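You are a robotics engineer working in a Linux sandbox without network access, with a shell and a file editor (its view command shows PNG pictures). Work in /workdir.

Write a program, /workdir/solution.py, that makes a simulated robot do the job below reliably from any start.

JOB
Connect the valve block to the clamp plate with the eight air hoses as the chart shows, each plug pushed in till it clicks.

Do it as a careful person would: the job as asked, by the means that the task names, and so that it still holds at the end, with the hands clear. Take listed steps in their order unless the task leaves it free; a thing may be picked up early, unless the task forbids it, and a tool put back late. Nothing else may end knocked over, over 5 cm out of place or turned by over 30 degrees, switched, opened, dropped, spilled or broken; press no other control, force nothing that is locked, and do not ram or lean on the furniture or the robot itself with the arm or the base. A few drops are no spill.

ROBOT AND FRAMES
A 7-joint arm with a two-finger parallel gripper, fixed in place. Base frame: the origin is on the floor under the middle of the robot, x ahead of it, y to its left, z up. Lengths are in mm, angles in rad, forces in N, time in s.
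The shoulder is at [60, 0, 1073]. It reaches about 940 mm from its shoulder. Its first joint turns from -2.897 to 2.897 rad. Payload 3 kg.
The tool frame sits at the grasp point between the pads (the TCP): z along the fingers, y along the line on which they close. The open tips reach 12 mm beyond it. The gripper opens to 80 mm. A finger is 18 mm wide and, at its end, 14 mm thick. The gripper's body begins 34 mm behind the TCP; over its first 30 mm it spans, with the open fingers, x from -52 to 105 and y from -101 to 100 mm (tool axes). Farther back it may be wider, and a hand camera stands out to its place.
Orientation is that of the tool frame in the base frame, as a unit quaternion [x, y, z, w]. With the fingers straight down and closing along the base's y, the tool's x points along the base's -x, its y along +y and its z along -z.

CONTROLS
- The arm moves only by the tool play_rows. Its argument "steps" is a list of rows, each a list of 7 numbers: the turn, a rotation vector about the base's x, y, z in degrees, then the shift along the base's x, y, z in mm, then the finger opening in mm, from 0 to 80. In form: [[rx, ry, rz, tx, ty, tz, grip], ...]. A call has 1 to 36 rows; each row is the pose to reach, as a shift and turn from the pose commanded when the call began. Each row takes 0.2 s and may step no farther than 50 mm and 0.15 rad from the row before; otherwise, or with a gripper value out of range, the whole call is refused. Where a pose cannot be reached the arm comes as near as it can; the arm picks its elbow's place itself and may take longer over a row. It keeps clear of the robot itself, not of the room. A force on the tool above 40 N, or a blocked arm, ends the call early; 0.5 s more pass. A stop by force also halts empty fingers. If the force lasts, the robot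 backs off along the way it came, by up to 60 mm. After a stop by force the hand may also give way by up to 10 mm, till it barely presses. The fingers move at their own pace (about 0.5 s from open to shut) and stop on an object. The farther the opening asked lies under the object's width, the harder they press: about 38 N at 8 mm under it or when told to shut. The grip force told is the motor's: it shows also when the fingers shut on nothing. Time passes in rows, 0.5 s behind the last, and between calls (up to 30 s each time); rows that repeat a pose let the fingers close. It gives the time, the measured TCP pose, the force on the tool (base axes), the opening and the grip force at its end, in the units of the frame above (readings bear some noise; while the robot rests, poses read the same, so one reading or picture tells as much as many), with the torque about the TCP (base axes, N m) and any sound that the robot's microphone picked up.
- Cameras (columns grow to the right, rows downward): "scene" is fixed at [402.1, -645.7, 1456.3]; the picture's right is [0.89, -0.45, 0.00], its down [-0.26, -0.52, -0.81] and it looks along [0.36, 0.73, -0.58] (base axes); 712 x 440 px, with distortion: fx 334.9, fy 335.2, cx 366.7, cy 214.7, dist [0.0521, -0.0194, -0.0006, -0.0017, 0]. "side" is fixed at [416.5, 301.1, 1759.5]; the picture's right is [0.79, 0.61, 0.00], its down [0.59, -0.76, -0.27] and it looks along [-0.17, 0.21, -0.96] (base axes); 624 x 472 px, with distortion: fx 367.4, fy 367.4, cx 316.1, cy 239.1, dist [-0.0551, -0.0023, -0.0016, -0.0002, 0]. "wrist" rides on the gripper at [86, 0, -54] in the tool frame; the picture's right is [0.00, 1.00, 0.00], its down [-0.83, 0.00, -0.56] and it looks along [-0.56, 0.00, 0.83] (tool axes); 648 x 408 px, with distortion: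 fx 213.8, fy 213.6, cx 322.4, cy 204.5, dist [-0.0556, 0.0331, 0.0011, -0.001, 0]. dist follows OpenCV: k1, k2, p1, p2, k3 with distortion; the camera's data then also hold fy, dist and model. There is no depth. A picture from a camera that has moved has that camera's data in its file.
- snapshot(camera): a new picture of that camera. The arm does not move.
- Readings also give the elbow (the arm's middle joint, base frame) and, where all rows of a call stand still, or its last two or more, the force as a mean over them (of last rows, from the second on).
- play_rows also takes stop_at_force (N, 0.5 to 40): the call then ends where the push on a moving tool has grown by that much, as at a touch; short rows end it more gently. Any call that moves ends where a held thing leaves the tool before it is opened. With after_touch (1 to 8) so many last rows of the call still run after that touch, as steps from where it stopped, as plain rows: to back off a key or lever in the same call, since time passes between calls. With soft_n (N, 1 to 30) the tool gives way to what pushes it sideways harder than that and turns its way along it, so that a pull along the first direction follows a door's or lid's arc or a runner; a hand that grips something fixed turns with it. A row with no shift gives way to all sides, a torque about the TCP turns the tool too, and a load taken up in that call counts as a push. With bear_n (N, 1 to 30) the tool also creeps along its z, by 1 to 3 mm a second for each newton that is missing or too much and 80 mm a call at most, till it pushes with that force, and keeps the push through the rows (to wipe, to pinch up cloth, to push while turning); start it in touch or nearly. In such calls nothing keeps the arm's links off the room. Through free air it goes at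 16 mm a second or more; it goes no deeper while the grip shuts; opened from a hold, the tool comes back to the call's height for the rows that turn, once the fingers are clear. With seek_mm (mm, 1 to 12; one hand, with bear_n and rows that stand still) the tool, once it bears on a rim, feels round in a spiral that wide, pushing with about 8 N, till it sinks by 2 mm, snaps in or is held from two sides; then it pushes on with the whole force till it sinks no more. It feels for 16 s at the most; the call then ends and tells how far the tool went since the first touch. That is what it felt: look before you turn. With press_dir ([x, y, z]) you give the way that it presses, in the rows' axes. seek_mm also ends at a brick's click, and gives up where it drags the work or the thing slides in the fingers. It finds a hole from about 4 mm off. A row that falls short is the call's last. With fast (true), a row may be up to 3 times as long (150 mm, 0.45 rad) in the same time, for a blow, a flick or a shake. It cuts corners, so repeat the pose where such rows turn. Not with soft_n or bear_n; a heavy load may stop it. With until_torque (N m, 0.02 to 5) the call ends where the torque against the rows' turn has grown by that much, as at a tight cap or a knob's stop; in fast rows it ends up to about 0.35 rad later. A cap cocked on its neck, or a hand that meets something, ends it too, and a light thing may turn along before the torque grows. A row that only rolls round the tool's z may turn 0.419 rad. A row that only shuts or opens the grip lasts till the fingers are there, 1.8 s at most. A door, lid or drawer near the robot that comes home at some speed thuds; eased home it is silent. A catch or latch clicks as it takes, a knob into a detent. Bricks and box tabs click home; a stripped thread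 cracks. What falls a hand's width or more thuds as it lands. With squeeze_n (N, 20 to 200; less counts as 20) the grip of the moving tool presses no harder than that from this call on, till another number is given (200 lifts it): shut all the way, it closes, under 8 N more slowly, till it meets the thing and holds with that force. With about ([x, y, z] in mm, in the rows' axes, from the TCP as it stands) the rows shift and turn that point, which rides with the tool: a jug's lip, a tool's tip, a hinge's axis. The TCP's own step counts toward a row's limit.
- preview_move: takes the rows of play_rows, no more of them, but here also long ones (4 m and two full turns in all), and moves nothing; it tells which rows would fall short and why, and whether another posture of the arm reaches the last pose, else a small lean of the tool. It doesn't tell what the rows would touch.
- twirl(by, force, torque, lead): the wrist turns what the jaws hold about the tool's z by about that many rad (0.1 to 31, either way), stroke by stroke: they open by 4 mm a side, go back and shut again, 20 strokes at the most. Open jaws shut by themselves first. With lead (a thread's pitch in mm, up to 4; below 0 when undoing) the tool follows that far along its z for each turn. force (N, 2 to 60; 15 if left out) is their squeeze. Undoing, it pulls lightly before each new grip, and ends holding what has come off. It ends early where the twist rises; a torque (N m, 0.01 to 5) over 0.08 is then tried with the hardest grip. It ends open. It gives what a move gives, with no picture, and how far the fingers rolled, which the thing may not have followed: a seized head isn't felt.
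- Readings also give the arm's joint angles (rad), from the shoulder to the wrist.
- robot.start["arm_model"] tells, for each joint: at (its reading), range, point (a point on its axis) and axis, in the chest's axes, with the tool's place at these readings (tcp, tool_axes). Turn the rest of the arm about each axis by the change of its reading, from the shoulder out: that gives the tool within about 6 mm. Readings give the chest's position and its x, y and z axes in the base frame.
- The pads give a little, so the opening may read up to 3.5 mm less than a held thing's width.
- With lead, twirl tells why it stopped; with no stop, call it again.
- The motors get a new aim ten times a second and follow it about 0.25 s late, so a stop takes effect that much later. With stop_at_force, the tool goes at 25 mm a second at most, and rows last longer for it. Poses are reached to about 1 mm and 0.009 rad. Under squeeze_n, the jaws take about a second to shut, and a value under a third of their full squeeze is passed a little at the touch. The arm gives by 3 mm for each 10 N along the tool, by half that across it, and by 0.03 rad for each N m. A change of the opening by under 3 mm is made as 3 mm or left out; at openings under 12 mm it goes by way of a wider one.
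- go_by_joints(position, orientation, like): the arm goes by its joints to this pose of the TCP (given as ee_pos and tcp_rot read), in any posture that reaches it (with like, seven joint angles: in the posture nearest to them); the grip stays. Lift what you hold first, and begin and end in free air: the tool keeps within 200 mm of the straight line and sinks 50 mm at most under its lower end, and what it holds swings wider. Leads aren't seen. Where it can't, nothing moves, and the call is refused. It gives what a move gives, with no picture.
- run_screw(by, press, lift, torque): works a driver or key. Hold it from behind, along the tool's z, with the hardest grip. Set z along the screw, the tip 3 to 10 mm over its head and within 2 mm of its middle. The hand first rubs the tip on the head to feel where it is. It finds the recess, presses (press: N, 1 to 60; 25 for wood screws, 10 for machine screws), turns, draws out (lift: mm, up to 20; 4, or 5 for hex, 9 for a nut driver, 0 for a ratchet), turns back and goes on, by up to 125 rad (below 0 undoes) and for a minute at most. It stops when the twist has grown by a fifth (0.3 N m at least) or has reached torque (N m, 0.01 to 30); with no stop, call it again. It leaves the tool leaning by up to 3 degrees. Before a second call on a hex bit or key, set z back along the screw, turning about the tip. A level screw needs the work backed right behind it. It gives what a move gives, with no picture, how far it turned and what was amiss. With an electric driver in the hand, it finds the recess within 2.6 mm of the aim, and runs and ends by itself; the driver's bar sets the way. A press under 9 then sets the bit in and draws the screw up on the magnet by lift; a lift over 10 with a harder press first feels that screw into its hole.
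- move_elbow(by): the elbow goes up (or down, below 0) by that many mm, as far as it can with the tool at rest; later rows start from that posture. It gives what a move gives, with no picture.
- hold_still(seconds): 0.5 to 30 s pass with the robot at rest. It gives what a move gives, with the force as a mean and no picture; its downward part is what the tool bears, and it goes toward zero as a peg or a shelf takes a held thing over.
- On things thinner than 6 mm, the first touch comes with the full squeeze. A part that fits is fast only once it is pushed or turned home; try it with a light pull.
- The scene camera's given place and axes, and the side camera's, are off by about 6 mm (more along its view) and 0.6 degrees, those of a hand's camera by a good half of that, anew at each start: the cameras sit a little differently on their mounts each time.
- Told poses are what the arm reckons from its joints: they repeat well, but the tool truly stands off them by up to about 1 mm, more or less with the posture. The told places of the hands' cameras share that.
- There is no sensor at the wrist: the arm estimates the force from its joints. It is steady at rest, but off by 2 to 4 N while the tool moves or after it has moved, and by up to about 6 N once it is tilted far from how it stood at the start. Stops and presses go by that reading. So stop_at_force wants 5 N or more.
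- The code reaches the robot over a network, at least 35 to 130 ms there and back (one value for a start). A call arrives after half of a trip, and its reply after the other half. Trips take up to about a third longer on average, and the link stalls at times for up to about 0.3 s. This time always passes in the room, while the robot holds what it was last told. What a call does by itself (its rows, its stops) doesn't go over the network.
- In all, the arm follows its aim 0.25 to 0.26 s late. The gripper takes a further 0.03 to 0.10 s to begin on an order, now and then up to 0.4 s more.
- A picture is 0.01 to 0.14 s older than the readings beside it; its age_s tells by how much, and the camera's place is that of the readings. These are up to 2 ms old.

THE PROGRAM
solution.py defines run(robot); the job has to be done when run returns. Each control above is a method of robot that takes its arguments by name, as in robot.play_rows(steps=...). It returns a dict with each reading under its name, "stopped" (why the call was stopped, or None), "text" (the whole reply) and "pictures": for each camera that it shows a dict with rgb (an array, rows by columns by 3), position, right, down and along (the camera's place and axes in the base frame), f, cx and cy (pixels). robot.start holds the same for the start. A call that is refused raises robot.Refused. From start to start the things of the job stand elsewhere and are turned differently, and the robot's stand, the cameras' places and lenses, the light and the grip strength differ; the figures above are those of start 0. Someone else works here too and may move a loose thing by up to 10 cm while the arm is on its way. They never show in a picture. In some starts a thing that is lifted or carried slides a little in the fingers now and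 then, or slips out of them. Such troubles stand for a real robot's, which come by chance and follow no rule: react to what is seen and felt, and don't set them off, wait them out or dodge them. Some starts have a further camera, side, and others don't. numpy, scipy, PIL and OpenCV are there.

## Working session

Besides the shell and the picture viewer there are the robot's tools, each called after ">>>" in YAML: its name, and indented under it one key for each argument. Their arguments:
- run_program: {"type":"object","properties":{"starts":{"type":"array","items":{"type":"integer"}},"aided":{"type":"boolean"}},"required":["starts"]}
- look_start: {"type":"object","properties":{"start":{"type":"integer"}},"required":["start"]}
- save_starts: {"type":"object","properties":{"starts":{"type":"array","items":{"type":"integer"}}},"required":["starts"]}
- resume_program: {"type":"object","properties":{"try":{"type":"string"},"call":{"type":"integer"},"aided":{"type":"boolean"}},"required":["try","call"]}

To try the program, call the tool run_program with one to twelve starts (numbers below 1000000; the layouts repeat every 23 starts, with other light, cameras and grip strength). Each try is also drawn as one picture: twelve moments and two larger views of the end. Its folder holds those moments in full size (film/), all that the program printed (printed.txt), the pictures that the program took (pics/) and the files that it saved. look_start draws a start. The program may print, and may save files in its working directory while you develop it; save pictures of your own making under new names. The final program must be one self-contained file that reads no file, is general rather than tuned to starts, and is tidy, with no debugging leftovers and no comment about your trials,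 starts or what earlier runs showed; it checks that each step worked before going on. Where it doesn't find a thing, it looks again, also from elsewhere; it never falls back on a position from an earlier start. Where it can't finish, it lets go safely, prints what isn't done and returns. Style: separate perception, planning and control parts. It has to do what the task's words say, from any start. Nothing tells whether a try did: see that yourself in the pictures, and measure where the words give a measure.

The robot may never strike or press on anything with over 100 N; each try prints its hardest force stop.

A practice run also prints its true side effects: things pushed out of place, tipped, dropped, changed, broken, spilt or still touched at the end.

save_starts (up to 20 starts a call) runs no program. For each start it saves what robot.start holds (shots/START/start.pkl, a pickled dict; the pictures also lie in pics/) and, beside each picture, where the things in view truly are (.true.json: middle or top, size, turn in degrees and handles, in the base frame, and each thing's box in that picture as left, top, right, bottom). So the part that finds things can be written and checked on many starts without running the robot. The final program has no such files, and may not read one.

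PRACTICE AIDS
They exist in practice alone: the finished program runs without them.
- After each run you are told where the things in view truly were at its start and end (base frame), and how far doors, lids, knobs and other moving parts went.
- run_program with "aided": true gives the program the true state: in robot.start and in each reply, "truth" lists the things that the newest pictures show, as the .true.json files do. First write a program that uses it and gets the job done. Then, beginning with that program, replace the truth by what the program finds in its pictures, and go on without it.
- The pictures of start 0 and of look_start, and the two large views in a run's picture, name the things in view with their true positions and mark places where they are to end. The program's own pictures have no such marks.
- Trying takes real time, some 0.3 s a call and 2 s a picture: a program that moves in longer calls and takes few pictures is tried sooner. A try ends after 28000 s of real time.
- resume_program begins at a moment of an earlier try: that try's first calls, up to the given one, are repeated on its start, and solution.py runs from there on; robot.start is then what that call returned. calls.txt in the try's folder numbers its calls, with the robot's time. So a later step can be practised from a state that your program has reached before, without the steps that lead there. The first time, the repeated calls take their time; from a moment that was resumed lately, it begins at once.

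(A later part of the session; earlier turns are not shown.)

```bash
cd /workdir && cat src/80_job.py
```

```text
# ======================================================================================
# Control: handling plugs
# ======================================================================================

TRAVEL_HEIGHT = 95.0
CARRY_HEIGHT = 72.0
SHALLOWEST_PINCH = 11.8    # like SHALLOWEST_HOLD, for a plug that is only to be moved
RIM_GAP = 10.0             # a plug is this far from home when its pin meets the port's rim
SAG = 0.7                  # the tool tips forward by this angle as it pushes
# The pushes that bring a plug home: force, and the yaw and pitch by which it is swivelled meanwhile.
PUSHES = [(10, 0, 0), (17, 0, 0), (22, 0, 0), (25, 0, 0), (25, 0, 2.8), (25, 0, -2.8), (25, 2.5, 0), (25, -2.5, 0),
          (27, 0, 5.3), (27, 0, 0), (27, 0, -5.3), (31, 0, 0)]


@dataclass
class Hold:
    """How a plug sits in the fingers: its place in the tool frame, and the tool's pitch against it."""
    colour: str
    place: np.ndarray
    pitch: float

    def plug(self, pose):
        axis = pose.rotation.apply(turn("y", self.pitch).apply([-1.0, 0.0, 0.0]))
        return Plug(self.colour, pose.place + pose.rotation.apply(self.place), yaw_of(axis),
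                    float(np.degrees(np.arcsin(axis[2]))))

    def pose(self, plug, roll=0.0):
        pose = Pose(plug.place, plug.yaw, self.pitch + plug.pitch, roll)
        return pose.shifted(-pose.rotation.apply(self.place))


def hold_of(plug, pose):
    place = pose.rotation.inv().apply(plug.place - pose.place) * [1, 0, 1]
    axis = pose.rotation.inv().apply(plug.axis)
    return Hold(plug.colour, place, float(np.degrees(np.arctan2(axis[2], -axis[0]))))


class Hand:
    """Picks up, moves and plugs in. Each skill begins and ends with the hand in free air."""

    def __init__(self, arm, bench):
        self.arm, self.bench = arm, bench

    def rise(self):
        pose = self.arm.pose
        if pose.place[2] < TRAVEL_HEIGHT - 5.0:
            upright = replace(pose, roll=0.0, pitch=min(pose.pitch, 12.0)).at_height(TRAVEL_HEIGHT)
            away = pose.shifted(pose.rotation.apply([0, 0, -28.0 if pose.place[2] < 60.0 else -5.0]))
            self.arm.move(away, upright.shifted(np.r_[(away.place - pose.place)[:2] * 2, 0]), speed=130.0)

    def travel(self, pose, opening=None):
        """Goes to a pose by way of a height that clears everything on the bench."""
        self.rise()
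        if pose.place[2] < TRAVEL_HEIGHT:
            return self.arm.move(pose.at_height(TRAVEL_HEIGHT), pose, opening=opening)
        return self.arm.move(pose, opening=opening)

    def examine(self, guess, overview):
        """Looks at a plug from above and from behind; gives it and the view from above, or None."""
        self.travel(self.bench.view_from_above(guess), opening=50.0)
        above = self.arm.look()
        plug = find_again(guess, overview, above)
        if plug is None:
            return None
        behind = Pose(plug.place, plug.yaw).at_height(plug.place[2] + 68.0)
        if not self.bench.allows(behind, 50.0):
            behind = camera_pose(above.position + [0, -50.0, 0], self.arm.pose.yaw, self.arm.pose.pitch)
        plug = measure_plug(plug, above, self.arm.look(behind))
        return (plug, above) if plug.match > 0.55 else None

    def sidestep(self, pose, offsets):
        """Pushes the plug between the open fingers from side to side; gives the pose over it after that."""
        over = pose.at_height(tip_drop(pose, self.arm.opening) + OVER_HOSES)
        if self.arm.move(over, speed=20.0, stop_at_force=8.0):
            self.arm.move(*(over.shifted(heading(pose.yaw + 90) * offset) for offset in offsets),
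                          speed=25.0, stop_at_force=12.0)
            return pose.shifted(np.r_[(self.arm.pose.place - over.place)[:2], 0.0])
        return pose

    def lower(self, pose, short_by):
        """Lowers the fingers, if need be with a second shove past what they graze."""
        for _ in range(3):
            before = self.arm.pose.place[2]
            self.arm.move(pose, speed=20.0, stop_at_force=10.0)
            if self.arm.pose.place[2] < pose.place[2] + 1.5 or self.arm.pose.place[2] > before - 0.5:
                break
        return self.arm.pose.place[2] < pose.place[2] + short_by

    def take(self, grasp, plug, shallowest=SHALLOWEST_HOLD):
        """Lowers the open fingers and shuts them; tells whether they hold what they should."""
        pose, upward = grasp.pose, -grasp.pose.rotation.apply([0, 0, 1])
        self.arm.move(pose.shifted(upward * 55.0), pose.shifted(upward * 26.0), speed=130.0, opening=grasp.opening)
        if grasp.sidestep:
            pose = self.sidestep(pose, grasp.sidestep)
        on_sleeve = grasp.station > TAIL_END
        short_by = max(shallowest - (pose.place - plug.place) @ upward, 1.5) if on_sleeve else 2.0
        if self.lower(pose, short_by):
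            if grasp.width - 3.5 < self.arm.grip(0.0) < grasp.width + 2.0:
                return True
            self.arm.grip(grasp.opening)
        self.rise()
        return False

    def let_go(self):
        self.arm.grip(self.arm.reply["opening"] + 7.0)
        self.rise()

    def lift(self, plug, draw_back):
        """Lifts the held end of a hose, easing it toward the hose."""
        pose, back = self.arm.pose, -heading(plug.yaw)
        drawn = pose.shifted(back * draw_back + [0, 0, 1.5 * bool(draw_back)])
        if not self.bench.allows(drawn, self.arm.reply["opening"]):
            drawn = pose
        return [drawn, drawn.shifted([0, 0, 15.0]), drawn.shifted(back * 12.0).at_height(CARRY_HEIGHT - 12.0)]

    def lay_down(self, pose):
        self.arm.move(pose.shifted([0, 0, 22.0]), speed=100.0)
        self.arm.move(pose.shifted([0, 0, 1.0]), speed=20.0, stop_at_force=6.0)
        self.let_go()

    def drop_gently(self):
        """Sets down whatever is held near where the hand is."""
        pose = replace(self.arm.pose, roll=0.0)
        if self.arm.reply["opening"] > 3.0 and self.bench.allows(pose.at_height(22.0), 22.0):
            self.arm.move(pose.at_height(min(pose.place[2], 22.0)), speed=25.0, stop_at_force=6.0)
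        self.let_go()

    def shift(self, grasp, plug, rest, draw_back):
        """Moves a plug to a resting place, holding it or its hose."""
        if not self.take(grasp, plug, SHALLOWEST_PINCH):
            return False
        swing = wrapped(rest.yaw - plug.yaw)
        place = rest.place + turn("z", swing).apply(grasp.pose.place - plug.place)
        pose = Pose(place, grasp.pose.yaw + swing, grasp.pose.pitch, grasp.pose.roll)
        pose = pose.at_height(tip_drop(pose, grasp.width + 6.0) + 1.0)
        while self.bench.headroom(pose) < 2.5 or not self.bench.fingers_clear(pose, grasp.width + 6.0):
            pose = pose.shifted([0, -3.0, 0.0])
        arrived = self.arm.move(*self.lift(plug, draw_back), pose.at_height(60.0), speed=25.0, stop_at_force=15.0)
        if arrived:
            self.lay_down(pose)
        else:
            self.drop_gently()
        return arrived

    def haul(self, grasp, plug, pull):
        """Pulls at a hose; whether that has brought its end into view remains to be seen."""
        self.travel(grasp.pose.at_height(TRAVEL_HEIGHT), opening=grasp.opening)
        self.shift(grasp, plug, plug.shifted(pull), 0.0)

    def stroke(self, start, end):
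        """Draws whatever lies between the two poses along with the shut fingers."""
        self.arm.move(start.shifted([0, -4.0, 70.0]), start.shifted([0, 0, 40.0]), speed=130.0, opening=0.0)
        self.arm.move(start, speed=25.0, stop_at_force=8.0)
        height = self.arm.pose.place[2] - start.place[2]
        if height < 9.0:
            self.arm.move(end.shifted([0, 0, height + 0.3]), speed=25.0, stop_at_force=15.0)
        self.rise()

    def check_hold(self, hold):
        """Looks at the plug in the fingers; gives the hold as it is seen, or None if it is lost."""
        view, pose = self.arm.look(), self.arm.pose
        seen = fit_plug(hold.plug(pose), [view], (4.0, 2.0, 0.7, 2.0, 6.0), rounds=4)
        if seen.match < 0.45 or self.arm.reply["opening"] < 10.0:
            return None
        return hold_of(seen, pose) if hold.pitch < 11.0 else hold      # else it is seen too nearly end-on

    def plug_in(self, grasp, plug, port, draw_back):
        """Takes a plug to a port and pushes it home; tells whether it clicked."""
        if not self.take(grasp, plug):
            return False
        hold = hold_of(plug.shifted(np.r_[(self.arm.pose.place - grasp.pose.place)[:2], 0.0])
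                       if grasp.sidestep else plug, self.arm.pose)
        ahead = self.bench.seated_plug(port, short_by=40.0)
        over = hold.pose(ahead).at_height(CARRY_HEIGHT)
        lifted = self.lift(plug, draw_back)
        halfway = self.arm.unwound(lifted[-1]).between(self.arm.unwound(over), 0.5).at_height(CARRY_HEIGHT)
        if not self.arm.move(*lifted, halfway, over, speed=110.0):
            self.drop_gently()
            return False
        for second_try in (False, True):
            seen = self.check_hold(hold)
            if seen is None:
                break
            if second_try or np.linalg.norm(seen.place - hold.place) > 4.0:
                hold = seen
            if self.insert(hold, port, 7.0 if second_try else 4.0):
                self.let_go()
                return True
            self.arm.move(self.arm.pose.shifted([0, -16.0, 0]), over, speed=40.0)
        pose = hold.pose(replace(ahead, place=np.r_[ahead.place[0], -95.0, SLEEVE_RADIUS]))
        self.lay_down(pose.at_height(max(pose.place[2], tip_drop(pose, 22.0))))
        return False

    def insert(self, hold, port, radius):
        """Finds the port with the pin, then pushes ever harder while giving way to all sides."""
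        arm, home, roll = self.arm, self.bench.seated_plug(port), self.bench.lean_at(port)[1]
        heard = len(arm.sounds)

        def short_of_home(gap, height=0.4):
            return hold.pose(home.shifted(-gap * home.axis + [0, 0, height]), roll)

        def gap():
            return (home.place - hold.plug(arm.pose).place) @ home.axis

        def clicked():
            return any("snap" in sound for sound in arm.sounds[heard:])

        arm.move(short_of_home(22.0, 18.0), speed=80.0)
        if not arm.move(short_of_home(19.0), short_of_home(15.0), speed=25.0, stop_at_force=12.0):
            return False
        unloaded = arm.force
        arm.move(short_of_home(5.0), speed=10.0, stop_at_force=7.0)
        if gap() > RIM_GAP - 3.0:
            arm.move(short_of_home(gap() + 2.0), speed=25.0)
            arm.feel_for_hole(home.axis, radius)
        for force, yaw, pitch in PUSHES:
            if clicked() or not -4.0 < gap() < RIM_GAP - 1.0:
                break
            plug = hold.plug(arm.commanded).shifted(arm.shift_for(home.axis * force, unloaded))
            if not arm.move(hold.pose(plug.swivelled(home.yaw + yaw, SAG + pitch), roll), speed=8.0):
                break
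        arm.move(arm.pose, speed=40.0)
        return clicked()


# ======================================================================================
# The job: hose by hose
# ======================================================================================

OVERVIEW = camera_pose((280.0, -182.0, 320.0), 90.0, -15.0)
CLOSER_VIEWS = [camera_pose((x, -180.0, 260.0), 90.0, -14.0) for x in (70.0, 490.0)]
TABLE_GRID = level_grid(np.arange(-170.0, 760.0), np.arange(-345.0, -2.0), SLEEVE_RADIUS)
MOST_ROUNDS = 110
MOST_ROUNDS_IN_VAIN = 30


class Job:
    """Keeps track of the ports and the hoses, and works till all are connected."""

    def __init__(self, arm, bench, chart):
        self.arm, self.bench, self.hand = arm, bench, Hand(arm, bench)
        self.links = links_of(chart)
        self.seated = bench.seated
        self.hoses = []
        self.setbacks = []         # the places of plugs with which something didn't work
        self.in_vain = []          # port and plug of the hose in each round since the last click

    def open_links(self):
        return [link for link in self.links if not set(link) <= self.seated]

    def inspect(self, ports):
        """Looks closely at ports, and strikes off those whose plug isn't home any more."""
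        for (block, half), group in itertools.groupby(sorted(ports), key=lambda port: (port[0], port[1] // 4)):
            self.hand.travel(self.bench.view_from_above(self.bench.seated_plug((block, 4 * half + 1.5))), opening=80.0)
            view = self.arm.look()
            self.seated -= {port for port in group if not looks_seated(self.bench.seated_plug(port), view)}

    def loose_plugs(self, view):
        seated = [view.project(self.bench.seated_plug(port).place) for port in self.seated]
        return [plug for plug in find_plugs([view], TABLE_GRID)
                if plug.match > 0.5 and all(np.linalg.norm(view.project(plug.place) - pixel) > 9 for pixel in seated)]

    def sort_into_hoses(self, view, plugs):
        hoses = []
        for colour in (BLUE, YELLOW):
            links = [link for link in self.open_links() if port_colour(link[0][1]) == colour]
            anchors = {port: self.bench.seated_plug(port) for link in links for port in link if port in self.seated}
            candidates = sorted((plug for plug in plugs if plug.colour == colour), key=lambda plug: -plug.match)
            hoses += pair_plugs(view, candidates[:2 * len(links) + 2], anchors, len(links), self.hoses)
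        return hoses

    def survey(self):
        """Looks over the table and finds the hoses; where a plug is missing, it looks again from elsewhere."""
        self.hand.travel(OVERVIEW, opening=80.0)
        view = self.arm.look()
        self.inspect([port for port in self.seated if not looks_seated(self.bench.seated_plug(port), view)])
        plugs = self.loose_plugs(view)
        hoses = self.sort_into_hoses(view, plugs)
        if len(hoses) < len(self.open_links()) or any(hose.stray for hose in hoses):
            for pose in CLOSER_VIEWS:
                self.hand.travel(pose)
                for new in self.loose_plugs(self.arm.look()):
                    same = [old for old in plugs if old.colour == new.colour and np.linalg.norm(old.place - new.place) < 14]
                    if all(old.match < min(new.match, 0.7) for old in same):
                        plugs = [old for old in plugs if not any(old is other for other in same)] + [new]
            hoses = self.sort_into_hoses(view, plugs)
        self.hoses = hoses
        return view

    def surroundings(self, plug, guess, course, views):
        others = [other for hose in self.hoses for other in hose.plugs if other is not guess]
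        return Surroundings(plug, course, views, others)

    def rounds_spent(self, hose, plug):
        """How many rounds this end of a hose has taken since the last click."""
        return sum(port == hose.port and (port is not None or np.linalg.norm(place - plug.place) < 15.0)
                   for port, place in self.in_vain)

    def trouble(self, view, hose, plug, port):
        """How much more than a plain pick-up this choice is likely to take."""
        grasp = plan_grasp(self.bench, self.surroundings(plug, plug, hose.course_from(plug), [view]), port)
        return (0.5 * grasp.cost if grasp else 12.0) + 12.0 * self.rounds_spent(hose, plug) ** 2

    def step(self):
        """Does the next thing: plugs in one end of a hose, or lays it where it can be taken."""
        view = self.survey()
        task = choose_task(self.bench, self.links, self.hoses, lambda *choice: self.trouble(view, *choice))
        if task is None:
            self.in_vain += [(None, np.zeros(3))] * 10
            return
        hose, plug, port = task
        ways = self.ways(view, hose, plug, port)
        turn_of = sum(np.linalg.norm((place - plug.place)[:2]) < 15.0 for place in self.setbacks)
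        if not (ways and ways[turn_of % len(ways)]()):
            self.setbacks.append(plug.place)
        if port in self.seated:
            self.in_vain.clear()
        else:
            self.in_vain += [(hose.port, plug.place)] * (1 if ways else 2)

    def hauls(self, view, hose):
        """The ways to draw in the far end of a hose from its port, or else from its first plug."""
        known = self.bench.seated_plug(hose.port) if hose.port else hose.plugs[0]
        around = self.surroundings(known, hose.plugs[0], Trace(known, view).open_ended()[1], [view])
        plans = filter(None, (plan_haul(self.bench, around, swing) for swing in (0.0, 50.0, -50.0)))
        return [partial(self.hand.haul, pinch, known, pull) for pinch, pull in plans]

    def ways(self, view, hose, guess, port):
        """The ways to get on with a plug, in the order in which to try them."""
        if hose.stray and hose.port or runs_off(hose):
            hauls = self.hauls(view, hose)
            if hose.port or (hauls and self.rounds_spent(hose, guess) < 3):
                return hauls
        seen = self.hand.examine(guess, view)
        if seen is None:
            return self.hauls(view, hose) if hose.port and self.rounds_spent(hose, guess) > 1 else []
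        plug, above = seen
        near = Trace(plug, above, steps=14).course(14, 0)
        around = self.surroundings(plug, guess, np.vstack([near, hose.course_from(guess)[15:]]), [above, view])
        draw_back = 16.0 if plug.at(PIN_END)[1] > -3.0 else 30.0 * around.is_crossed(-8.0, PIN_END)
        pinches = plan_pinches(self.bench, around)
        rest = plan_rest(self.bench, view, guess, hose, port) if pinches else None
        ways = [partial(self.hand.shift, pinch, plug, rest, draw_back) for pinch in pinches if rest]
        nudge = plan_nudge(self.bench, around)
        if nudge:
            ways.insert(1, partial(self.hand.stroke, *nudge))
        rake = plan_rake(self.bench, around) if plug.place[1] > -60.0 else None
        if rake:
            ways.insert(0, partial(self.hand.stroke, *rake))
        grasp = plan_grasp(self.bench, around, port)
        return [partial(self.connect, grasp, plug, hose, port, draw_back)] * 2 * bool(grasp) + ways

    def connect(self, grasp, plug, hose, port, draw_back):
        if not self.hand.plug_in(grasp, plug, port, draw_back):
            return False
        self.seated.add(port)
        hose.port = hose.port or port
        return True

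    def work(self, rounds=MOST_ROUNDS):
        for _ in range(rounds):
            if not self.open_links():
                self.inspect(self.seated)
            if not self.open_links() or len(self.in_vain) >= MOST_ROUNDS_IN_VAIN:
                return
            try:
                self.step()
            except self.arm.robot.Refused:
                self.in_vain += [(None, np.zeros(3))] * 5
                self.hand.drop_gently()


def port_name(port):
    station = port[1] // 2
    return f"{('valve ' + '1234'[station], 'clamp ' + 'ABCD'[station])[port[0]]} {port_colour(port[1])}"


def run(robot):
    arm = Arm(robot)
    try:
        blocks = measure_blocks(arm, sight_blocks(arm))
        job = Job(arm, Bench(blocks, arm.shoulder), look_at_chart(arm))
    except GiveUp as reason:
        print(f"No hose is connected: {reason}.")
        return
    job.work()
    job.hand.travel(OVERVIEW, opening=80.0)
    for valve, clamp in job.open_links():
        print(f"Not connected: {port_name(valve)} to {port_name(clamp)}.")
    if not job.open_links():
        print("All eight hoses are connected.")
```

```bash
cd /workdir && cat src/30_chart.py; cat exp_log.py e2.py mk.py mkx.py sm.py t_surv.py maps.py; ls; ls runs | tail -30; nproc
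```

```text
# ======================================================================================
# Perception: the chart
# ======================================================================================

# Strokes of the signs that end the chart's labels, in a box from -1 to 1 (y downward).
CLAMP_SIGNS = [
    [[(-1, 1), (0, -1), (1, 1)], [(-0.7, 0.45), (0.7, 0.45)]],
    [[(-0.9, 0), (0.5, 0), (0.85, -0.5), (0.4, -1), (-0.9, -1), (-0.9, 1), (0.5, 1), (1, 0.5), (0.5, 0)]],
    [[(1, -0.6), (0.3, -1), (-0.5, -0.9), (-1, -0.3), (-1, 0.3), (-0.5, 0.9), (0.3, 1), (1, 0.6)]],
    [[(-0.9, -1), (0.3, -1), (1, -0.4), (1, 0.4), (0.3, 1), (-0.9, 1), (-0.9, -1)]]]
VALVE_SIGNS = [
    [[(-0.8, -0.6), (0.1, -1), (0.1, 1)], [(-0.8, 1), (0.9, 1)]],
    [[(-0.8, -0.6), (-0.3, -1), (0.4, -1), (0.8, -0.5), (0.5, -0.1), (-0.8, 0.8), (-0.8, 1), (0.9, 1)]],
    [[(-0.8, -0.7), (0, -1), (0.7, -0.7), (0.6, -0.2), (-0.1, 0), (0.7, 0.2), (0.8, 0.7), (0, 1), (-0.8, 0.7)]],
    [[(0.5, 1), (0.5, -1), (-0.9, 0.5), (1, 0.5)]]]


def draw_sign(strokes, half_size):
    canvas = np.zeros((64, 56), np.float32)
    lines = [np.int32(np.array(stroke) * half_size + [28, 32]) for stroke in strokes]
    return cv2.GaussianBlur(cv2.polylines(canvas, lines, False, 1.0, 7), (0, 0), 3.0)


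def chart_bars(view):
    """End pixels (valve end first) of the chart's yellow lines, from the top row down."""
    count, labels, stats, _ = cv2.connectedComponentsWithStats((view.tint[YELLOW] > 0.4).astype(np.uint8))
    bars = []
    for label in range(1, count):
        if stats[label, 2] > 35 and stats[label, 3] < 0.25 * stats[label, 2]:
            rows, columns = np.nonzero(labels == label)
            ends = np.array([columns.max() + 0.5, columns.min() - 0.5])
            bars.append(np.c_[ends, np.polyval(np.polyfit(columns, rows, 1), ends)])
    return sorted(bars, key=lambda bar: -bar[0, 1])


def read_chart(view):
    """For each valve the number of its clamp (A is 0), or None if the chart isn't read surely."""
    line_ends = np.array([[x, 36.0 * row] for row in range(4) for x in (0.0, 100.0)])
    for bars in itertools.combinations(chart_bars(view), 4):
        rays = view.rays(np.reshape(bars, (-1, 2))) @ view.axes
        flat = rays[:, :2] / rays[:, 2:]
        plane, _ = cv2.findHomography(line_ends, flat)
        if plane is None or np.abs(cv2.perspectiveTransform(line_ends[None], plane) - flat).max() > 0.012:
            continue

        def read_column(x, signs, half_size):
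            fits = np.zeros((4, 4))
            for row in range(4):
                grid = np.stack(np.meshgrid(x + np.arange(-11, 11, 0.25),
                                            36 * row - 7 + np.arange(-11, 11, 0.25)), axis=-1)
                seen = np.dstack([cv2.perspectiveTransform(grid, plane), np.ones(grid.shape[:2])])
                ink = -view.sample(view.light, seen @ view.axes.T + view.position)
                fits[row] = [cv2.matchTemplate(ink, draw_sign(sign, half_size), cv2.TM_CCOEFF_NORMED).max()
                             for sign in signs]
            order = linear_sum_assignment(-fits)[1]
            sure = fits[range(4), order].min() > 0.8 and (fits.argmax(axis=1) == order).sum() >= 3
            return order if sure else None

        valves, clamps = read_column(-10.0, VALVE_SIGNS, (15, 19)), read_column(165.5, CLAMP_SIGNS, (15, 17))
        if valves is not None and clamps is not None:
            return [int(clamp) for _, clamp in sorted(zip(valves, clamps))]
    return None
import time,pickle,os
np.set_printoptions(suppress=True,precision=1,linewidth=200)
LOG=open('log.txt','w'); T0=time.time(); NC=[0]; NP=[0]; ARM=[None]
def say(*a): print(*a,file=LOG,flush=True)
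def fmt(x):
    if isinstance(x,Plug): return f'<{x.colour[0]} {x.place} y{x.yaw:.0f} p{x.pitch:.1f} m{x.match:.2f}>'
    if isinstance(x,Pose): return f'({x.place} y{x.yaw:.1f} p{x.pitch:.1f} r{x.roll:.1f})'
    if isinstance(x,Grasp): return f'Grasp{fmt(x.pose)} o{x.opening:.1f} s{x.station:.0f} c{x.cost:.1f} {np.round(x.sidestep) if x.sidestep else ""}'
    if isinstance(x,Hold): return f'Hold {x.place} p{x.pitch:.1f}'
    if isinstance(x,Hose): return f'Hose[{" ".join(map(fmt,x.plugs))} port {x.port} {"stray"*x.stray} doubt {x.doubt:.2f}]'
    if isinstance(x,(list,tuple)): return '['+', '.join(map(fmt,x))+']'
    if isinstance(x,(View,Surroundings,Bench)): return '_'
    return str(x)
_SKIP=('t','ee_pos','force','torque','opening','grip_force','stopped','text','tcp_rot','joint angles','elbow','chest position','chest axes','truth','pictures',"joints allow a turn about the tool's z of",'mean force')
_play=Arm.play
def play(self,steps,**o):
    ok=_play(self,steps,**o); r=self.reply; NC[0]+=1; ARM[0]=self
    ex={k:str(v)[:70] for k,v in r.items() if k not in _SKIP and not k.startswith('stopped')}
    say(f"    #{NC[0]} {r['t']:.0f}s n{len(steps)}",fmt(self.pose),'F',self.frame.rotation.inv().apply(r['force']).round(),'o',r['opening'],r['grip_force'],{k:v for k,v in o.items() if k!='press_dir'} or '',('STOP '+r['stopped'][:110]) if r['stopped'] else '',ex or '')
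    return ok
Arm.play=play
_look=Arm.look
def look(self,*p,**o):
    v=_look(self,*p,**o); NC[0]+=1; NP[0]+=1; say(f'    #{NC[0]} pic {NP[0]}'); return v
Arm.look=look
def _wrap(cls,name,pre=True):
    f=getattr(cls,name)
    def g(self,*a,**k):
        if pre: say(f'  > {name}',fmt(a))
        r=f(self,*a,**k); say(f'  < {name}',fmt(r),'' if pre else fmt(a)); return r
    setattr(cls,name,g)
for n in ('examine','take','shift','stroke','haul','plug_in','insert'):
    if hasattr(Hand,n): _wrap(Hand,n)
_wrap(Hand,'check_hold',False)
_survey=Job.survey
def survey(self,*a,**k):
    v=_survey(self,*a,**k); say(f'SURVEY call {NC[0]} pic {NP[0]} wall {time.time()-T0:.0f} seated {sorted(self.seated)}')
    pickle.dump((self.arm.frame.origin,self.arm.frame.yaw,self.arm.mount),open('cal.pkl','wb'))
    pickle.dump(dict(blocks=[(b.first,b.yaw) for b in self.bench.blocks],seated=self.seated,shoulder=self.bench.shoulder),open(f'state_{NC[0]}.pkl','wb'))
    o=np.clip(v.sample(v.rgb,level_grid(np.arange(-160,740,1.),np.arange(60,-360,-1.),4.))*150,0,255).astype(np.uint8)[...,::-1].copy()
    px=lambda p:(int(round(p[0]+160)),int(round(60-p[1])))
    for h,k in zip(self.hoses,[(0,0,255),(0,170,0),(255,0,255),(0,0,0)]*2):
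        if h.port or h.doubt>.05 or len(h.plugs)<2: say('  ',fmt(h))
        cv2.polylines(o,[np.array([px(p) for p in h.course])],False,k,1,cv2.LINE_AA)
        for p in h.plugs: cv2.circle(o,px(p.place),4,k,-1)
    cv2.putText(o,f'{NC[0]} n{len(self.seated)}',(5,25),0,.8,(0,0,255),2); cv2.imwrite(f'map_{NC[0]:04d}.jpg',o)
    return v
Job.survey=survey
_choose=choose_task
def choose_task(*a):
    r=_choose(*a); say('TASK',fmt(r[1:]) if r else None); return r
_sur=Job.surroundings
def surroundings(self,plug,guess,course,views):
    r=_sur(self,plug,guess,course,views)
    if len(views)>1: say('  gaps',r.gaps(0),r.gaps(0,True),'crossed',r.is_crossed(-8,30))
    return r
Job.surroundings=surroundings

_ls=looks_seated
def looks_seated(seated,view):
    seen=fit_plug(seated,[view],(8.0,1.5,0.01,3.0,0.01)); off=(seated.place-seen.place)@seated.axis
    r=_ls(seated,view); close=view.position[2]<250
    if close or not r: say('NOTE' if not r else 'seat',f'{"close" if close else "far"} x{seated.place[0]:.0f} {off:.1f} m{seen.match:.2f}')
    return r
_fh=Arm.feel_for_hole
def feel_for_hole(self,*a): say('NOTE seek'); return _fh(self,*a)
Arm.feel_for_hole=feel_for_hole
_step=Job.step
def step(self):
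    try: return _step(self)
    except self.arm.robot.Refused as e: say('NOTE refused',str(e)[:100]); raise
Job.step=step

JOB=[None]
_ji=Job.__init__
def _init(self,*a): _ji(self,*a); JOB[0]=self
Job.__init__=_init
def truth_check(robot):
    job=JOB[0]; T=robot.snapshot(camera='scene').get('truth')
    if not T or not job: return
    ports=[(b,i) for b in (0,1) for i in range(8)]; out=[]
    for t in T:
        if 'air hose' in t['name']: out.append([])
        elif 'hose plug' in t['name'] and out:
            p=job.arm.frame.from_base(t['centre']); k=min(ports,key=lambda k:np.linalg.norm(job.bench.seated_plug(k).at(6.)-p))
            d=p-job.bench.seated_plug(k).at(6.); out[-1].append(k if np.linalg.norm(d)<3 else tuple(p.round().astype(int).tolist()))
    good=sum(tuple(sorted(h)) in job.links for h in out)
    say(f'TRUTH {good}/8',[h for h in out if tuple(sorted(h)) not in job.links])
_run=run
def run(robot):
    _run(robot); truth_check(robot)
_work=Job.work
Job.work=lambda self: _work(self,34)
import glob,sys
src=''.join(open(f).read() for f in sorted(glob.glob('/workdir/src/*.py')))
for f in sys.argv[1:]: src+='\n\n'+open(f).read()
open('/workdir/solution.py','w').write(src); compile(src,'s','exec'); print(len(src.splitlines()),'lines')
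# mkx.py rundir call exp.py : build a resumable experiment (frame, mount and blocks baked in)
import glob,sys,pickle,re,numpy as np
d,call=sys.argv[1],int(sys.argv[2])
o,y,m=pickle.load(open(d+'/cal.pkl','rb'))
S=sorted(int(re.findall(r'state_(\d+)',f)[0]) for f in glob.glob(d+'/state_*.pkl'))
k=max([s for s in S if s<=call] or S[:1]); st=pickle.load(open(f'{d}/state_{k}.pkl','rb'))
src=''.join(open(f).read() for f in sorted(glob.glob('/workdir/src/*.py')))+'\n\n'+open('exp_log.py').read()
src+=f'''
NC[0]={call}
def resume(robot):
    arm=Arm(robot); arm.frame=Frame(np.array({list(map(float,o))}),{float(y)}); arm.mount=np.array({list(map(float,m))})
    blocks=[Block(np.array(f),y) for f,y in {[(list(map(float,f)),float(y)) for f,y in st['blocks']]}]
    job=Job(arm,Bench(blocks,arm.shoulder),[1,0,3,2]); job.seated.update({sorted(st['seated'])})
    arm.reply=robot.hold_still(seconds=0.5); NC[0]+=1; arm.aim=arm.measured
    arm.opening=0.0 if arm.reply['grip_force']>10 else arm.reply['opening']
    return arm,job
'''
for f in sys.argv[3:]: src+='\n\n'+open(f).read()
open('/workdir/solution.py','w').write(src); compile(src,'s','exec'); print('state',k,sorted(st['seated']))
import sys,re
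# one line per round
for d in sys.argv[1:]:
    print('==',d); cur=None; pend=''; out=[]; ins=False
    try: L=open(d+'/log.txt').read().splitlines()
    except Exception as e: print(e); continue
    for l in L:
        l=re.sub(r' +',' ',l).replace('[ ','[')
        m=re.match(r'SURVEY call (\d+) pic (\d+) .*seated (.*)',l)
        if m: out.append(f"{m[1]}/p{m[2]} n{m[3].count('(')}"); continue
        if not out: continue
        if l.startswith('TASK'):
            out[-1]+=pend; pend=''
            m=re.match(r'TASK \[<(\w) \[(\S+) (\S+) .*? y(\S+) .*m(\S+)>, \[(\d), (\d)',l); out[-1]+=f' {m[1]}({float(m[2]):.0f},{float(m[3]):.0f},{m[4]}){m[5][1:]}>{m[6]}{m[7]}' if m else ' none'
        elif l.startswith(' < examine'):
            m=re.match(r' < examine \[<\w \[\S+ \S+ (\S+?) ?\] y\S+ p(\S+) ',l); out[-1]+=' UNSEEN' if not m else (f' z{m[1]}p{m[2]}' if float(m[2]) or float(m[1])>7.6 else '')
        elif l.startswith(' gaps'):
            m=re.match(r' gaps \[(\S+) (\S+?) ?\].*crossed (\w)',l); out[-1]+=f' g{float(m[1]):.0f},{float(m[2]):.0f}'+' X'*(m[3]=='T')
        elif l.startswith(' > take'):
            m=re.search(r' s(\S+) c\S+ ?(\[.*?\])?,',l); out[-1]+=f' s{m[1]}{m[2] or ""}'
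        elif l.startswith(' < take F'): out[-1]+=' MISS'
        elif l.startswith(' > shift'): out[-1]+=' shift'
        elif l.startswith(' > stroke'): out[-1]+=' rake' if ' r0.0' in l else ' nudge'
        elif l.startswith(' > haul'): out[-1]+=' haul'
        elif l.startswith(' Hose[') and ('stray' in l or ('port (' in l and not l.endswith('0.00]'))): pend+=' '+('stray' if 'stray' in l else 'doubt'+l[-5:-1])
        elif l.startswith(' < check_hold None'): out[-1]+=' NOHOLD'
        elif l.startswith(' > insert'): ins=0
        elif l.startswith(' < insert'): out[-1]+=f' {"OK" if "True" in l else "FAIL"}{ins-4}'
        elif l.startswith('TRUTH'): out.append(l)
        elif l.startswith('NOTE'): out[-1]+=' {'+l[5:]+'}'
        elif l.startswith(' #'):
            if 'pic' not in l[:14]: ins+=1
            if 'left the tool' in l: out[-1]+=' SLIP'
            m=re.search(r'limit at (\d+) N',l)
            if m: out[-1]+=f' STOP{m[1]}'
            m=re.search(r"'heard': '([^']*)",l)
            if m and m[1]!='snap': out[-1]+=' ~'+m[1]
            if 'reach' in l: out[-1]+=' REACH'
    print('\n'.join(out))
# replays the overview of each survey: python3 t_surv.py dirs
from dev import *
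import re
def surveys(d):
    F,V=runviews(d); L=open(d+'/log.txt').read().splitlines(); out=[]; last=None
    for l in L:
        m=re.match(r'\s+#(\d+) \S+ n\d+ \(\[(.*?)\]',l)
        if m: z=float(m[2].split()[2])
        m=re.match(r'\s+#(\d+) pic (\d+)',l)
        if m and z>225 and int(m[2])>=10: last=int(m[2])
        m=re.match(r'SURVEY call (\d+)',l)
        if m:
            st=pickle.load(open(f'{d}/state_{m[1]}.pkl','rb')); out.append((int(m[1]),last,st))
    return V,out
def mkjob(st):
    B=Bench([Block(*b) for b in st['blocks']],st['shoulder']); B.seated|=st['seated']
    class A: robot=None
    return Job(A,B,[1,0,3,2])
def draw(v,plugs,hoses=(),txt=''):
    o=np.clip(v.sample(v.rgb,level_grid(np.arange(-160,740,1.),np.arange(60,-360,-1.),4.))*150,0,255).astype(np.uint8)[...,::-1].copy()
    px=lambda p:(int(round(p[0]+160)),int(round(60-p[1])))
    for p in plugs: cv2.arrowedLine(o,px(p.at(-10)),px(p.at(30)),(0,0,255) if p.match>.7 else (0,150,0),1,cv2.LINE_AA)
    for h,k in zip(hoses,[(0,0,255),(0,170,0),(255,0,255),(0,0,0)]*2): cv2.polylines(o,[np.array([px(p) for p in h.course])],False,k,1,cv2.LINE_AA)
    cv2.putText(o,txt,(5,25),0,.8,(0,0,255),2); return o
if __name__=='__main__':
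    R={}
    for d in sys.argv[1:]:
        V,S=surveys(d); t=time.time(); line=[]
        for call,k,st in S:
            J=mkjob(st); v=V(k); P=J.loose_plugs(v); R[d,call]=P
            for c in (BLUE,YELLOW):
                n=8-sum(port_colour(p[1])==c for p in st['seated']); ms=sorted((p.match for p in P if p.colour==c),reverse=True)
                if len(ms)<n or (n and ms[n-1]<(.8 if c==BLUE else .68)) or len(ms)>n:
                    line.append(f"{call}{c[0]}:{'MISSING' if len(ms)<n else ''}{' '.join(f'{m:.2f}'[2:] for m in ms[max(n-2,0):n])}|{' '.join(f'{m:.2f}'[2:] for m in ms[n:n+2])}")
        print(d,f'{(time.time()-t)/len(S):.1f}s',' ; '.join(line),flush=True)
    pickle.dump(R,open('surv.pkl','wb'))
import sys,glob
from mont import mont
# maps.py dir cols scale [idx...]
F=sorted(glob.glob(sys.argv[1]+'/map_*.jpg'))
if len(sys.argv)>4: F=[F[int(k)] for k in sys.argv[4:]]
mont(F,int(sys.argv[2]),'v/m.png',float(sys.argv[3])); print(len(F))
ba0.py
built.py
cal.pkl
common.py
dev.py
e1.py
e2.py
e3.py
exp_common.py
exp_head.py
exp_log.py
lg.py
maps.py
mk.py
mkx.py
mont.py
pics
plugs.pkl
runs
shots
sm.py
solution.py
src
src_v1
src_v2
start0
surv.pkl
sv
t_bias.py
t_blocks.py
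t_chart.py
t_chart0.py
t_dims.py
t_dims2.py
t_fit.py
t_hold.py
t_hue.py
t_ins.py
t_model.py
t_ortho.py
t_pair.py
t_plan.py
t_plugs.py
t_ports.py
t_reach.py
t_stray.py
t_surv.py
v
012_start14
012_start15
012_start16
012_start17
012_start18
012_start19
012_start20
012_start21
012_start22
013_start16
013_start21
013_start29
013_start43
014_start0
014_start16
014_start29
014_start43
015_start0
016_start29
017_start43
018_start0
018_start16
018_start29
018_start43
019_start23
019_start24
019_start26
019_start28
019_start29
019_start42
2
```

```bash
cd /workdir && cat dev.py mont.py lg.py; python3 sm.py runs/019_start26 runs/019_start28 runs/019_start29; python3 maps.py runs/019_start26 2 0.8 0 2 4 6 8 10
```

```text
import glob,json,cv2,numpy as np,pickle,time,sys,os
from mont import mont
_src=''.join(open(f).read() for f in sorted(glob.glob('/workdir/src/*.py')))
open('/workdir/built.py','w').write(_src)
from built import *
np.set_printoptions(suppress=True,precision=2,linewidth=170)
def pic(png):
    p=json.load(open(png[:-4]+'.json')); p['rgb']=cv2.imread(png)[...,::-1].copy(); return p
def wrists(d): return sorted(glob.glob(f'{d}/pics/*wrist.png'),key=lambda f:int(os.path.basename(f).split('_')[0]))
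def runviews(d):
    o,y,m=pickle.load(open(d+'/cal.pkl','rb')); fr=Frame(o,y)
    F=wrists(d); return F,(lambda k: View(pic(F[k]),fr,m))
def u8(a): return np.clip(a*255,0,255).astype(np.uint8)
def patchpic(p,v):
    e,w=expected_patches(p,v); s=seen_patches(p,v)
    rows=[u8(v.sample(v.rgb,plug_patch(p,v))*.6)[...,::-1]]+[np.dstack([u8(e[i]),u8(s[i]),u8(s[i])]) for i in (0,1)]
    return cv2.resize(np.hstack(rows),None,fx=8,fy=8,interpolation=cv2.INTER_NEAREST)
import cv2,sys,numpy as np
def mont(files,cols,out,scale=1):
    ims=[cv2.imread(f) if isinstance(f,str) else f for f in files]
    h=max(i.shape[0] for i in ims);w=max(i.shape[1] for i in ims)
    rows=(len(ims)+cols-1)//cols
    M=np.zeros((rows*h,cols*w,3),np.uint8)
    for k,i in enumerate(ims):
        M[k//cols*h:k//cols*h+i.shape[0],k%cols*w:k%cols*w+i.shape[1]]=i
    if scale!=1: M=cv2.resize(M,None,fx=scale,fy=scale,interpolation=cv2.INTER_CUBIC if scale>1 else cv2.INTER_AREA)
    cv2.imwrite(out,M)
if __name__=='__main__':
    mont(sys.argv[4:],int(sys.argv[2]),sys.argv[1],float(sys.argv[3]))
import sys,re
# usage: lg.py dir [from to] ; compact view
d=sys.argv[1]; full=len(sys.argv)>2
lo,hi=(int(sys.argv[2]),int(sys.argv[3])) if full else (0,10**9)
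cur=0
for l in open(d+'/log.txt'):
    l=l.rstrip()
    m=re.match(r'\s+#(\d+)',l)
    if m: cur=int(m.group(1))
    if not lo<=cur<=hi: continue
    l=re.sub(r"\{?'stops so far': '[^']*'\}?,?",'',l)
    l=l.replace('stopped in row','row').replace('it sank and bears again, or is held from two sides','sank').replace('the commanded pose is now the measured one','').replace('(the readings are from after the stop)','')
    l=re.sub(r'; the c[ a-z]*','',l); l=re.sub(r' +',' ',l).replace('[ ','[').replace("'the tool went since the first touch'",'went').replace("'stop_at_force'",'saf').replace("'",'')
    if full or (m and ('STOP' in l or 'heard' in l or 'bear_n' in l or 'reach' in l)) or (not m and not l.startswith(' > ex') and not l.startswith(' > take') and not l.startswith(' < take True')):
        print(l[:210])
== runs/019_start26
24/p12 n0 stray y(618,-73,10).92>13 haul shift s-212
41/p15 n0 stray stray y(-38,-54,179).93>01 g38,38 s0 {seek} OK6
68/p21 n1 stray stray stray y(460,-56,21).78>13 g38,38 s-7 {seek} OK6
95/p27 n2 stray stray stray b(50,-110,177).94>00 g32,13 s4 OK4
120/p33 n3 stray stray b(429,-141,6).95>12 g38,4 s0[14. 14.] {seek} OK6
149/p39 n4 stray stray b(533,-154,1).95>16 g38,38 s0 {seek} OK6
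176/p45 n5 stray stray stray b(106,-170,175).94>04 g20,38 s0 {seek} OK7
204/p51 n6 stray stray b(643,-220,350).94>10 g38,38 s0 ~thud, thud {seek} OK8
233/p57 n7 doubt0.01 stray stray b(19,-226,174).89>02 g2,2 X
244/p62 n7 stray stray b(20,-226,174).89>02 g2,2 X
255/p67 n7 stray stray y(467,-234,-7).91>17 z7.5p-2.2 g38,4 s0[14. 14.] {seek} OK8
286/p73 n8 doubt0.01 stray stray y(155,-223,181).94>05 g30,38 s0 {seek} OK6
313/p79 n9 stray stray b(30,-225,161).94>02 g10,38 shift s0
333/p84 n9 doubt0.01 stray stray b(30,-205,152).94>02 g26,38 s0 {seek} OK7
361/p90 n10 stray stray b(532,-263,2).95>14 g9,38 s4 {seek} OK6
388/p96 n11 stray stray b(74,-273,184).95>06 g38,13 s0 {seek} OK5
416/p102 n12 stray stray y(-9,-237,172).94>03 g38,38 s0 {seek} OK6
443/p108 n13 stray y(493,-250,-5).86>11 g38,38 s0 {seek} OK6
470/p114 n14 stray y(341,-117,211).56>15 UNSEEN
478/p118 n14 none
484/p121 n14 stray y(331,-119,208).51>07 UNSEEN
492/p125 n14 stray y(333,-118,207).55>07 UNSEEN
500/p129 n14 stray y(342,-118,212).56>15 UNSEEN
508/p133 n14 stray y(332,-118,208).52>15 UNSEEN
516/p137 n14 none
TRUTH 5/8 [[]]
== runs/019_start28
20/p10 n0 y(-4,-91,180).87>01 g32,38 s0 {seek} OK7
44/p14 n1 y(465,-36,17).70>13 g38,26 rake
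54/p17 n1 y(469,-62,7).73>13 g38,2 s0[-20. -0.] MISS
66/p20 n1 y(467,-50,12).70>13 g38,20 rake
76/p23 n1 b(591,-123,-7).93>12 g38,38 s0 {seek} OK6
99/p27 n2 doubt0.36 y(465,-52,15).72>13 g38,26 rake
109/p30 n2 doubt0.17 b(367,-125,318).64>00 UNSEEN
116/p33 n2 doubt0.57 y(469,-73,7).74>13 g38,4 s0[14. 14.] {seek} OK6
141/p37 n3 doubt0.62 b(275,-157,93).60>00 UNSEEN
145/p39 n3 doubt0.55 b(275,-157,92).61>00 UNSEEN haul shift s-296 MISS
154/p41 n3 doubt0.81 b(628,-56,19).90>16 g38,38 s0 {seek} OK6
177/p45 n4 doubt0.32 b(102,-170,184).92>04 g2,19 shift s-68
195/p50 n4 doubt0.03 b(22,-26,-17).81>00 z7.5p-13.3 g2,38 rake
208/p55 n4 b(155,-93,162).89>04 g14,38 s0 {seek} OK5
234/p61 n5 doubt0.22 b(22,-26,-19).81>00 z8.7p-14.1 g2,38 shift s-86 MISS
245/p64 n5 doubt0.06 b(367,-130,247).65>00 z7.5p-12.1 g2,2 X shift s-8 MISS
257/p67 n5 doubt0.04 b(367,-128,287).59>00 UNSEEN haul shift s-266 MISS
268/p70 n5 doubt0.54 y(512,-133,3).73>17 REACH g38,36 s0 REACH REACH REACH REACH REACH REACH REACH {seek} REACH FAIL4 REACH REACH REACH REACH REACH REACH REACH {seek} REACH FAIL4 REACH REACH REACH
306/p77 n5 y(534,-126,11).86>17 REACH REACH z15.9p-15.9 g38,38 s0 REACH REACH REACH REACH REACH REACH REACH MISS
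323/p82 n5 y(30,-137,174).90>05 g26,38 s0 {seek} OK5
349/p88 n6 y(568,-104,26).88>17 REACH REACH z7.5p-10.2 g38,38 s0 REACH REACH REACH REACH REACH REACH REACH MISS
366/p93 n6 b(26,-31,143).76>00 g38,2 shift s-56
380/p96 n6 y(569,-108,24).89>17 REACH REACH z7.5p-5.8 g38,38 s-7 REACH REACH REACH REACH REACH REACH REACH MISS
393/p99 n6 b(-17,-81,147).89>00 g38,38 s0 {seek} OK6
416/p103 n7 y(568,-108,24).90>17 REACH REACH z7.5p-4.6 g38,38 shift s-8 REACH REACH REACH REACH REACH REACH REACH MISS
429/p106 n7 y(568,-109,24).88>17 REACH REACH z9.2p-5.3 g38,38 shift s-26 REACH REACH REACH REACH REACH REACH REACH MISS
442/p109 n7 y(568,-109,24).91>17 REACH REACH z7.5p-4.4 g38,38 shift s-62 REACH REACH
457/p112 n7 y(574,-124,18).89>17 REACH REACH z20.3p-14.0 g38,38 s0 REACH REACH REACH REACH REACH REACH REACH MISS
470/p115 n7 y(24,-179,180).85>03 g38,38 s0 {seek} OK6
493/p119 n8 y(574,-125,18).88>17 REACH REACH z10.p-6.6 g38,38 s0 REACH REACH REACH REACH REACH REACH REACH MISS
506/p122 n8 y(517,-188,3).74>11 REACH g32,4 s0[14. 14.] {seek} OK6
531/p126 n9 y(574,-124,18).90>17 REACH REACH z7.6p-5.3 g38,38 shift s0 REACH REACH REACH REACH REACH REACH REACH MISS
544/p129 n9 y(574,-124,18).84>17 REACH REACH g38,38 shift s-26 REACH REACH REACH REACH REACH REACH REACH MISS
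557/p132 n9 y(574,-125,17).91>17 REACH REACH z7.5p-6.1 g38,38 shift s-62 REACH REACH REACH REACH MISS
TRUTH 2/8 [[(115, -197, 7), (622, -269, 7)], [(0, -282, 6), (516, -251, 6)], [(81, -215, 7), (601, -200, 7)], []]
== runs/019_start29
20/p10 n0 y(18,-30,179).86>01 g38,38 rake
30/p13 n0 y(20,-67,190).91>01 g13,38 s0 {seek} OK6
53/p17 n1 y(453,-53,22).77>13 g38,32 s-7 {seek} OK8
78/p21 n2 b(533,-96,-1).93>12 g38,12 s0 {seek} OK6
101/p25 n3 b(-37,-112,180).93>00 g38,38 s0 {seek} OK6
124/p29 n4 y(532,-126,-1).76>17 g38,11 s0[7. 7.] {seek} OK5
148/p33 n5 y(130,-139,175).89>05 g2,4 s0[34. 14.] OK6
174/p37 n6 b(537,-154,-1).94>16 g38,10 shift s-26
188/p40 n6 b(538,-135,3).93>16 g33,29 s0 {seek} OK5
210/p44 n7 b(101,-173,177).94>04 g2,38 s0[-16. -16.] {seek} OK6
236/p48 n8 y(26,-180,178).91>03 g12,38 s0 {seek} OK6
259/p52 n9 y(517,-180,5).75>11 g38,13 s0 {seek} OK6
282/p56 n10 b(24,-210,181).94>02 g11,38 s0[-7. -7.] {seek} OK6
307/p60 n11 b(470,-202,5).95>10 g38,21 s0 {seek} OK6
330/p64 n12 y(533,-236,-1).78>15 g38,34 s0 {seek} OK5
352/p68 n13 y(95,-248,184).90>07 g16,38 s0 {seek} OK6
375/p72 n14 b(507,-284,-2).94>14 g38,38 s0 {seek} OK6
398/p76 n15 b(67,-259,187).95>06 g38,38 s0 {seek} OK5 REACH
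TRUTH 5/8 [[]]
6
```

View /workdir/v/m.png

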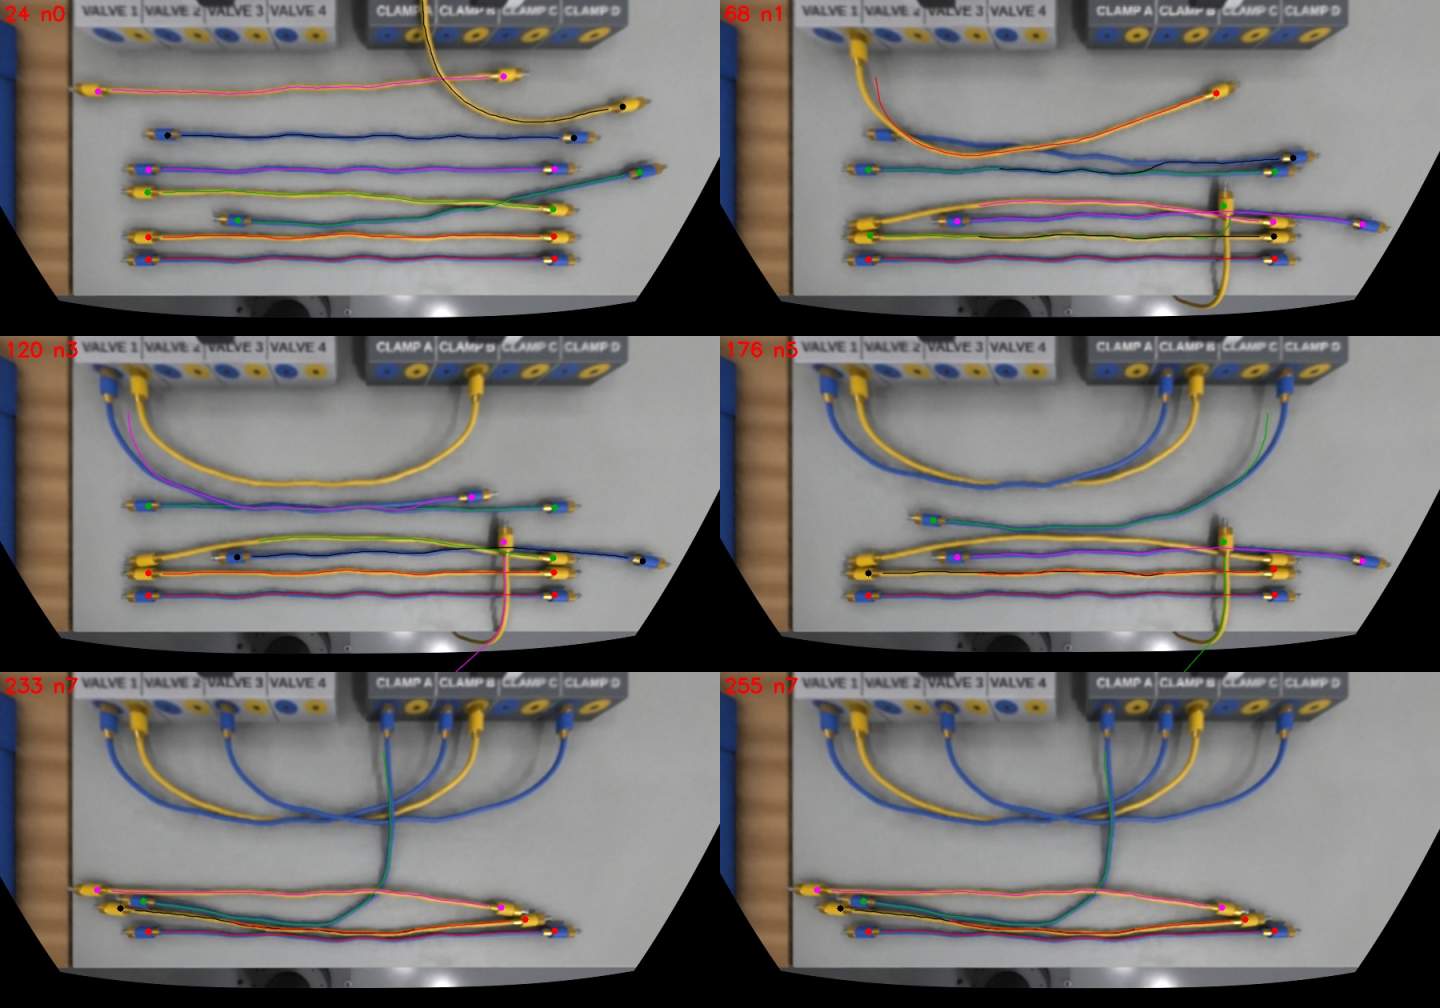

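```bash
cd /workdir && ls runs | tr '\n' ' '; ls shots; cat t_stray.py; ls runs/012_start14 runs/012_start14/pics
```

```text
002_start1 004_start0 005_start0 006_start0 007_start0 008_start0 009_start0 010_start0 011_start0 011_start1 011_start10 011_start11 011_start2 011_start3 011_start4 011_start5 011_start6 011_start7 011_start8 011_start9 012_start12 012_start13 012_start14 012_start15 012_start16 012_start17 012_start18 012_start19 012_start20 012_start21 012_start22 013_start16 013_start21 013_start29 013_start43 014_start0 014_start16 014_start29 014_start43 015_start0 016_start29 017_start43 018_start0 018_start16 018_start29 018_start43 019_start23 019_start24 019_start26 019_start28 019_start29 019_start42 0
1
10
11
12
13
14
15
16
17
18
19
2
20
21
22
3
4
5
6
7
8
9
from dev import *
cal=pickle.load(open('cal.pkl','rb'))
ims=[]
for s in (3,1,5):
    b,m=cal[s]; fr=Frame(b[0].first-[0,0,30],b[0].yaw)
    v=View(pic(wrists(f'sv/{s}')[2]),fr,m)
    B=Bench([Block(fr.from_base(k.first),wrapped(k.yaw-fr.yaw)) for k in b],fr.from_base([60,0,1073]))
    class A: robot=None
    J=Job(A,B,[1,0,3,2]); J.hoses=J.sort_into_hoses(v,J.loose_plugs(v))
    o=np.clip(v.sample(v.rgb,level_grid(np.arange(-160,740,1.),np.arange(60,-360,-1.),4.))*150,0,255).astype(np.uint8)[...,::-1].copy()
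    px=lambda p:(int(round(p[0]+160)),int(round(60-p[1])))
    for h in J.hoses:
        if h.stray:
            cv2.polylines(o,[np.array([px(p) for p in h.course])],False,(0,0,255),1,cv2.LINE_AA)
            print(s,h.course[-1],in_work_area(h.course[-1],40))
            for w in J.hauls(v,h):
                g,_,pull=w.args; print(g,pull); cv2.arrowedLine(o,px(g.pose.place),px(g.pose.place+pull),(0,0,0),1)
    t=choose_task(B,J.links,J.hoses,lambda *c:J.trouble(v,*c)); print(t[1:])
    ims.append(o)
mont(ims,2,'v/m.png',0.8)
runs/012_start14:
calls.txt
film
film.png
pics
printed.txt
solution.py

runs/012_start14/pics:
000_scene.json
000_scene.png
000_side.json
000_side.png
000_wrist.json
000_wrist.png
002_wrist.json
002_wrist.png
004_wrist.json
004_wrist.png
007_wrist.json
007_wrist.png
009_wrist.json
009_wrist.png
011_wrist.json
011_wrist.png
014_wrist.json
014_wrist.png
016_wrist.json
016_wrist.png
019_wrist.json
019_wrist.png
021_wrist.json
021_wrist.png
023_wrist.json
023_wrist.png
026_wrist.json
026_wrist.png
029_wrist.json
029_wrist.png
031_wrist.json
031_wrist.png
```

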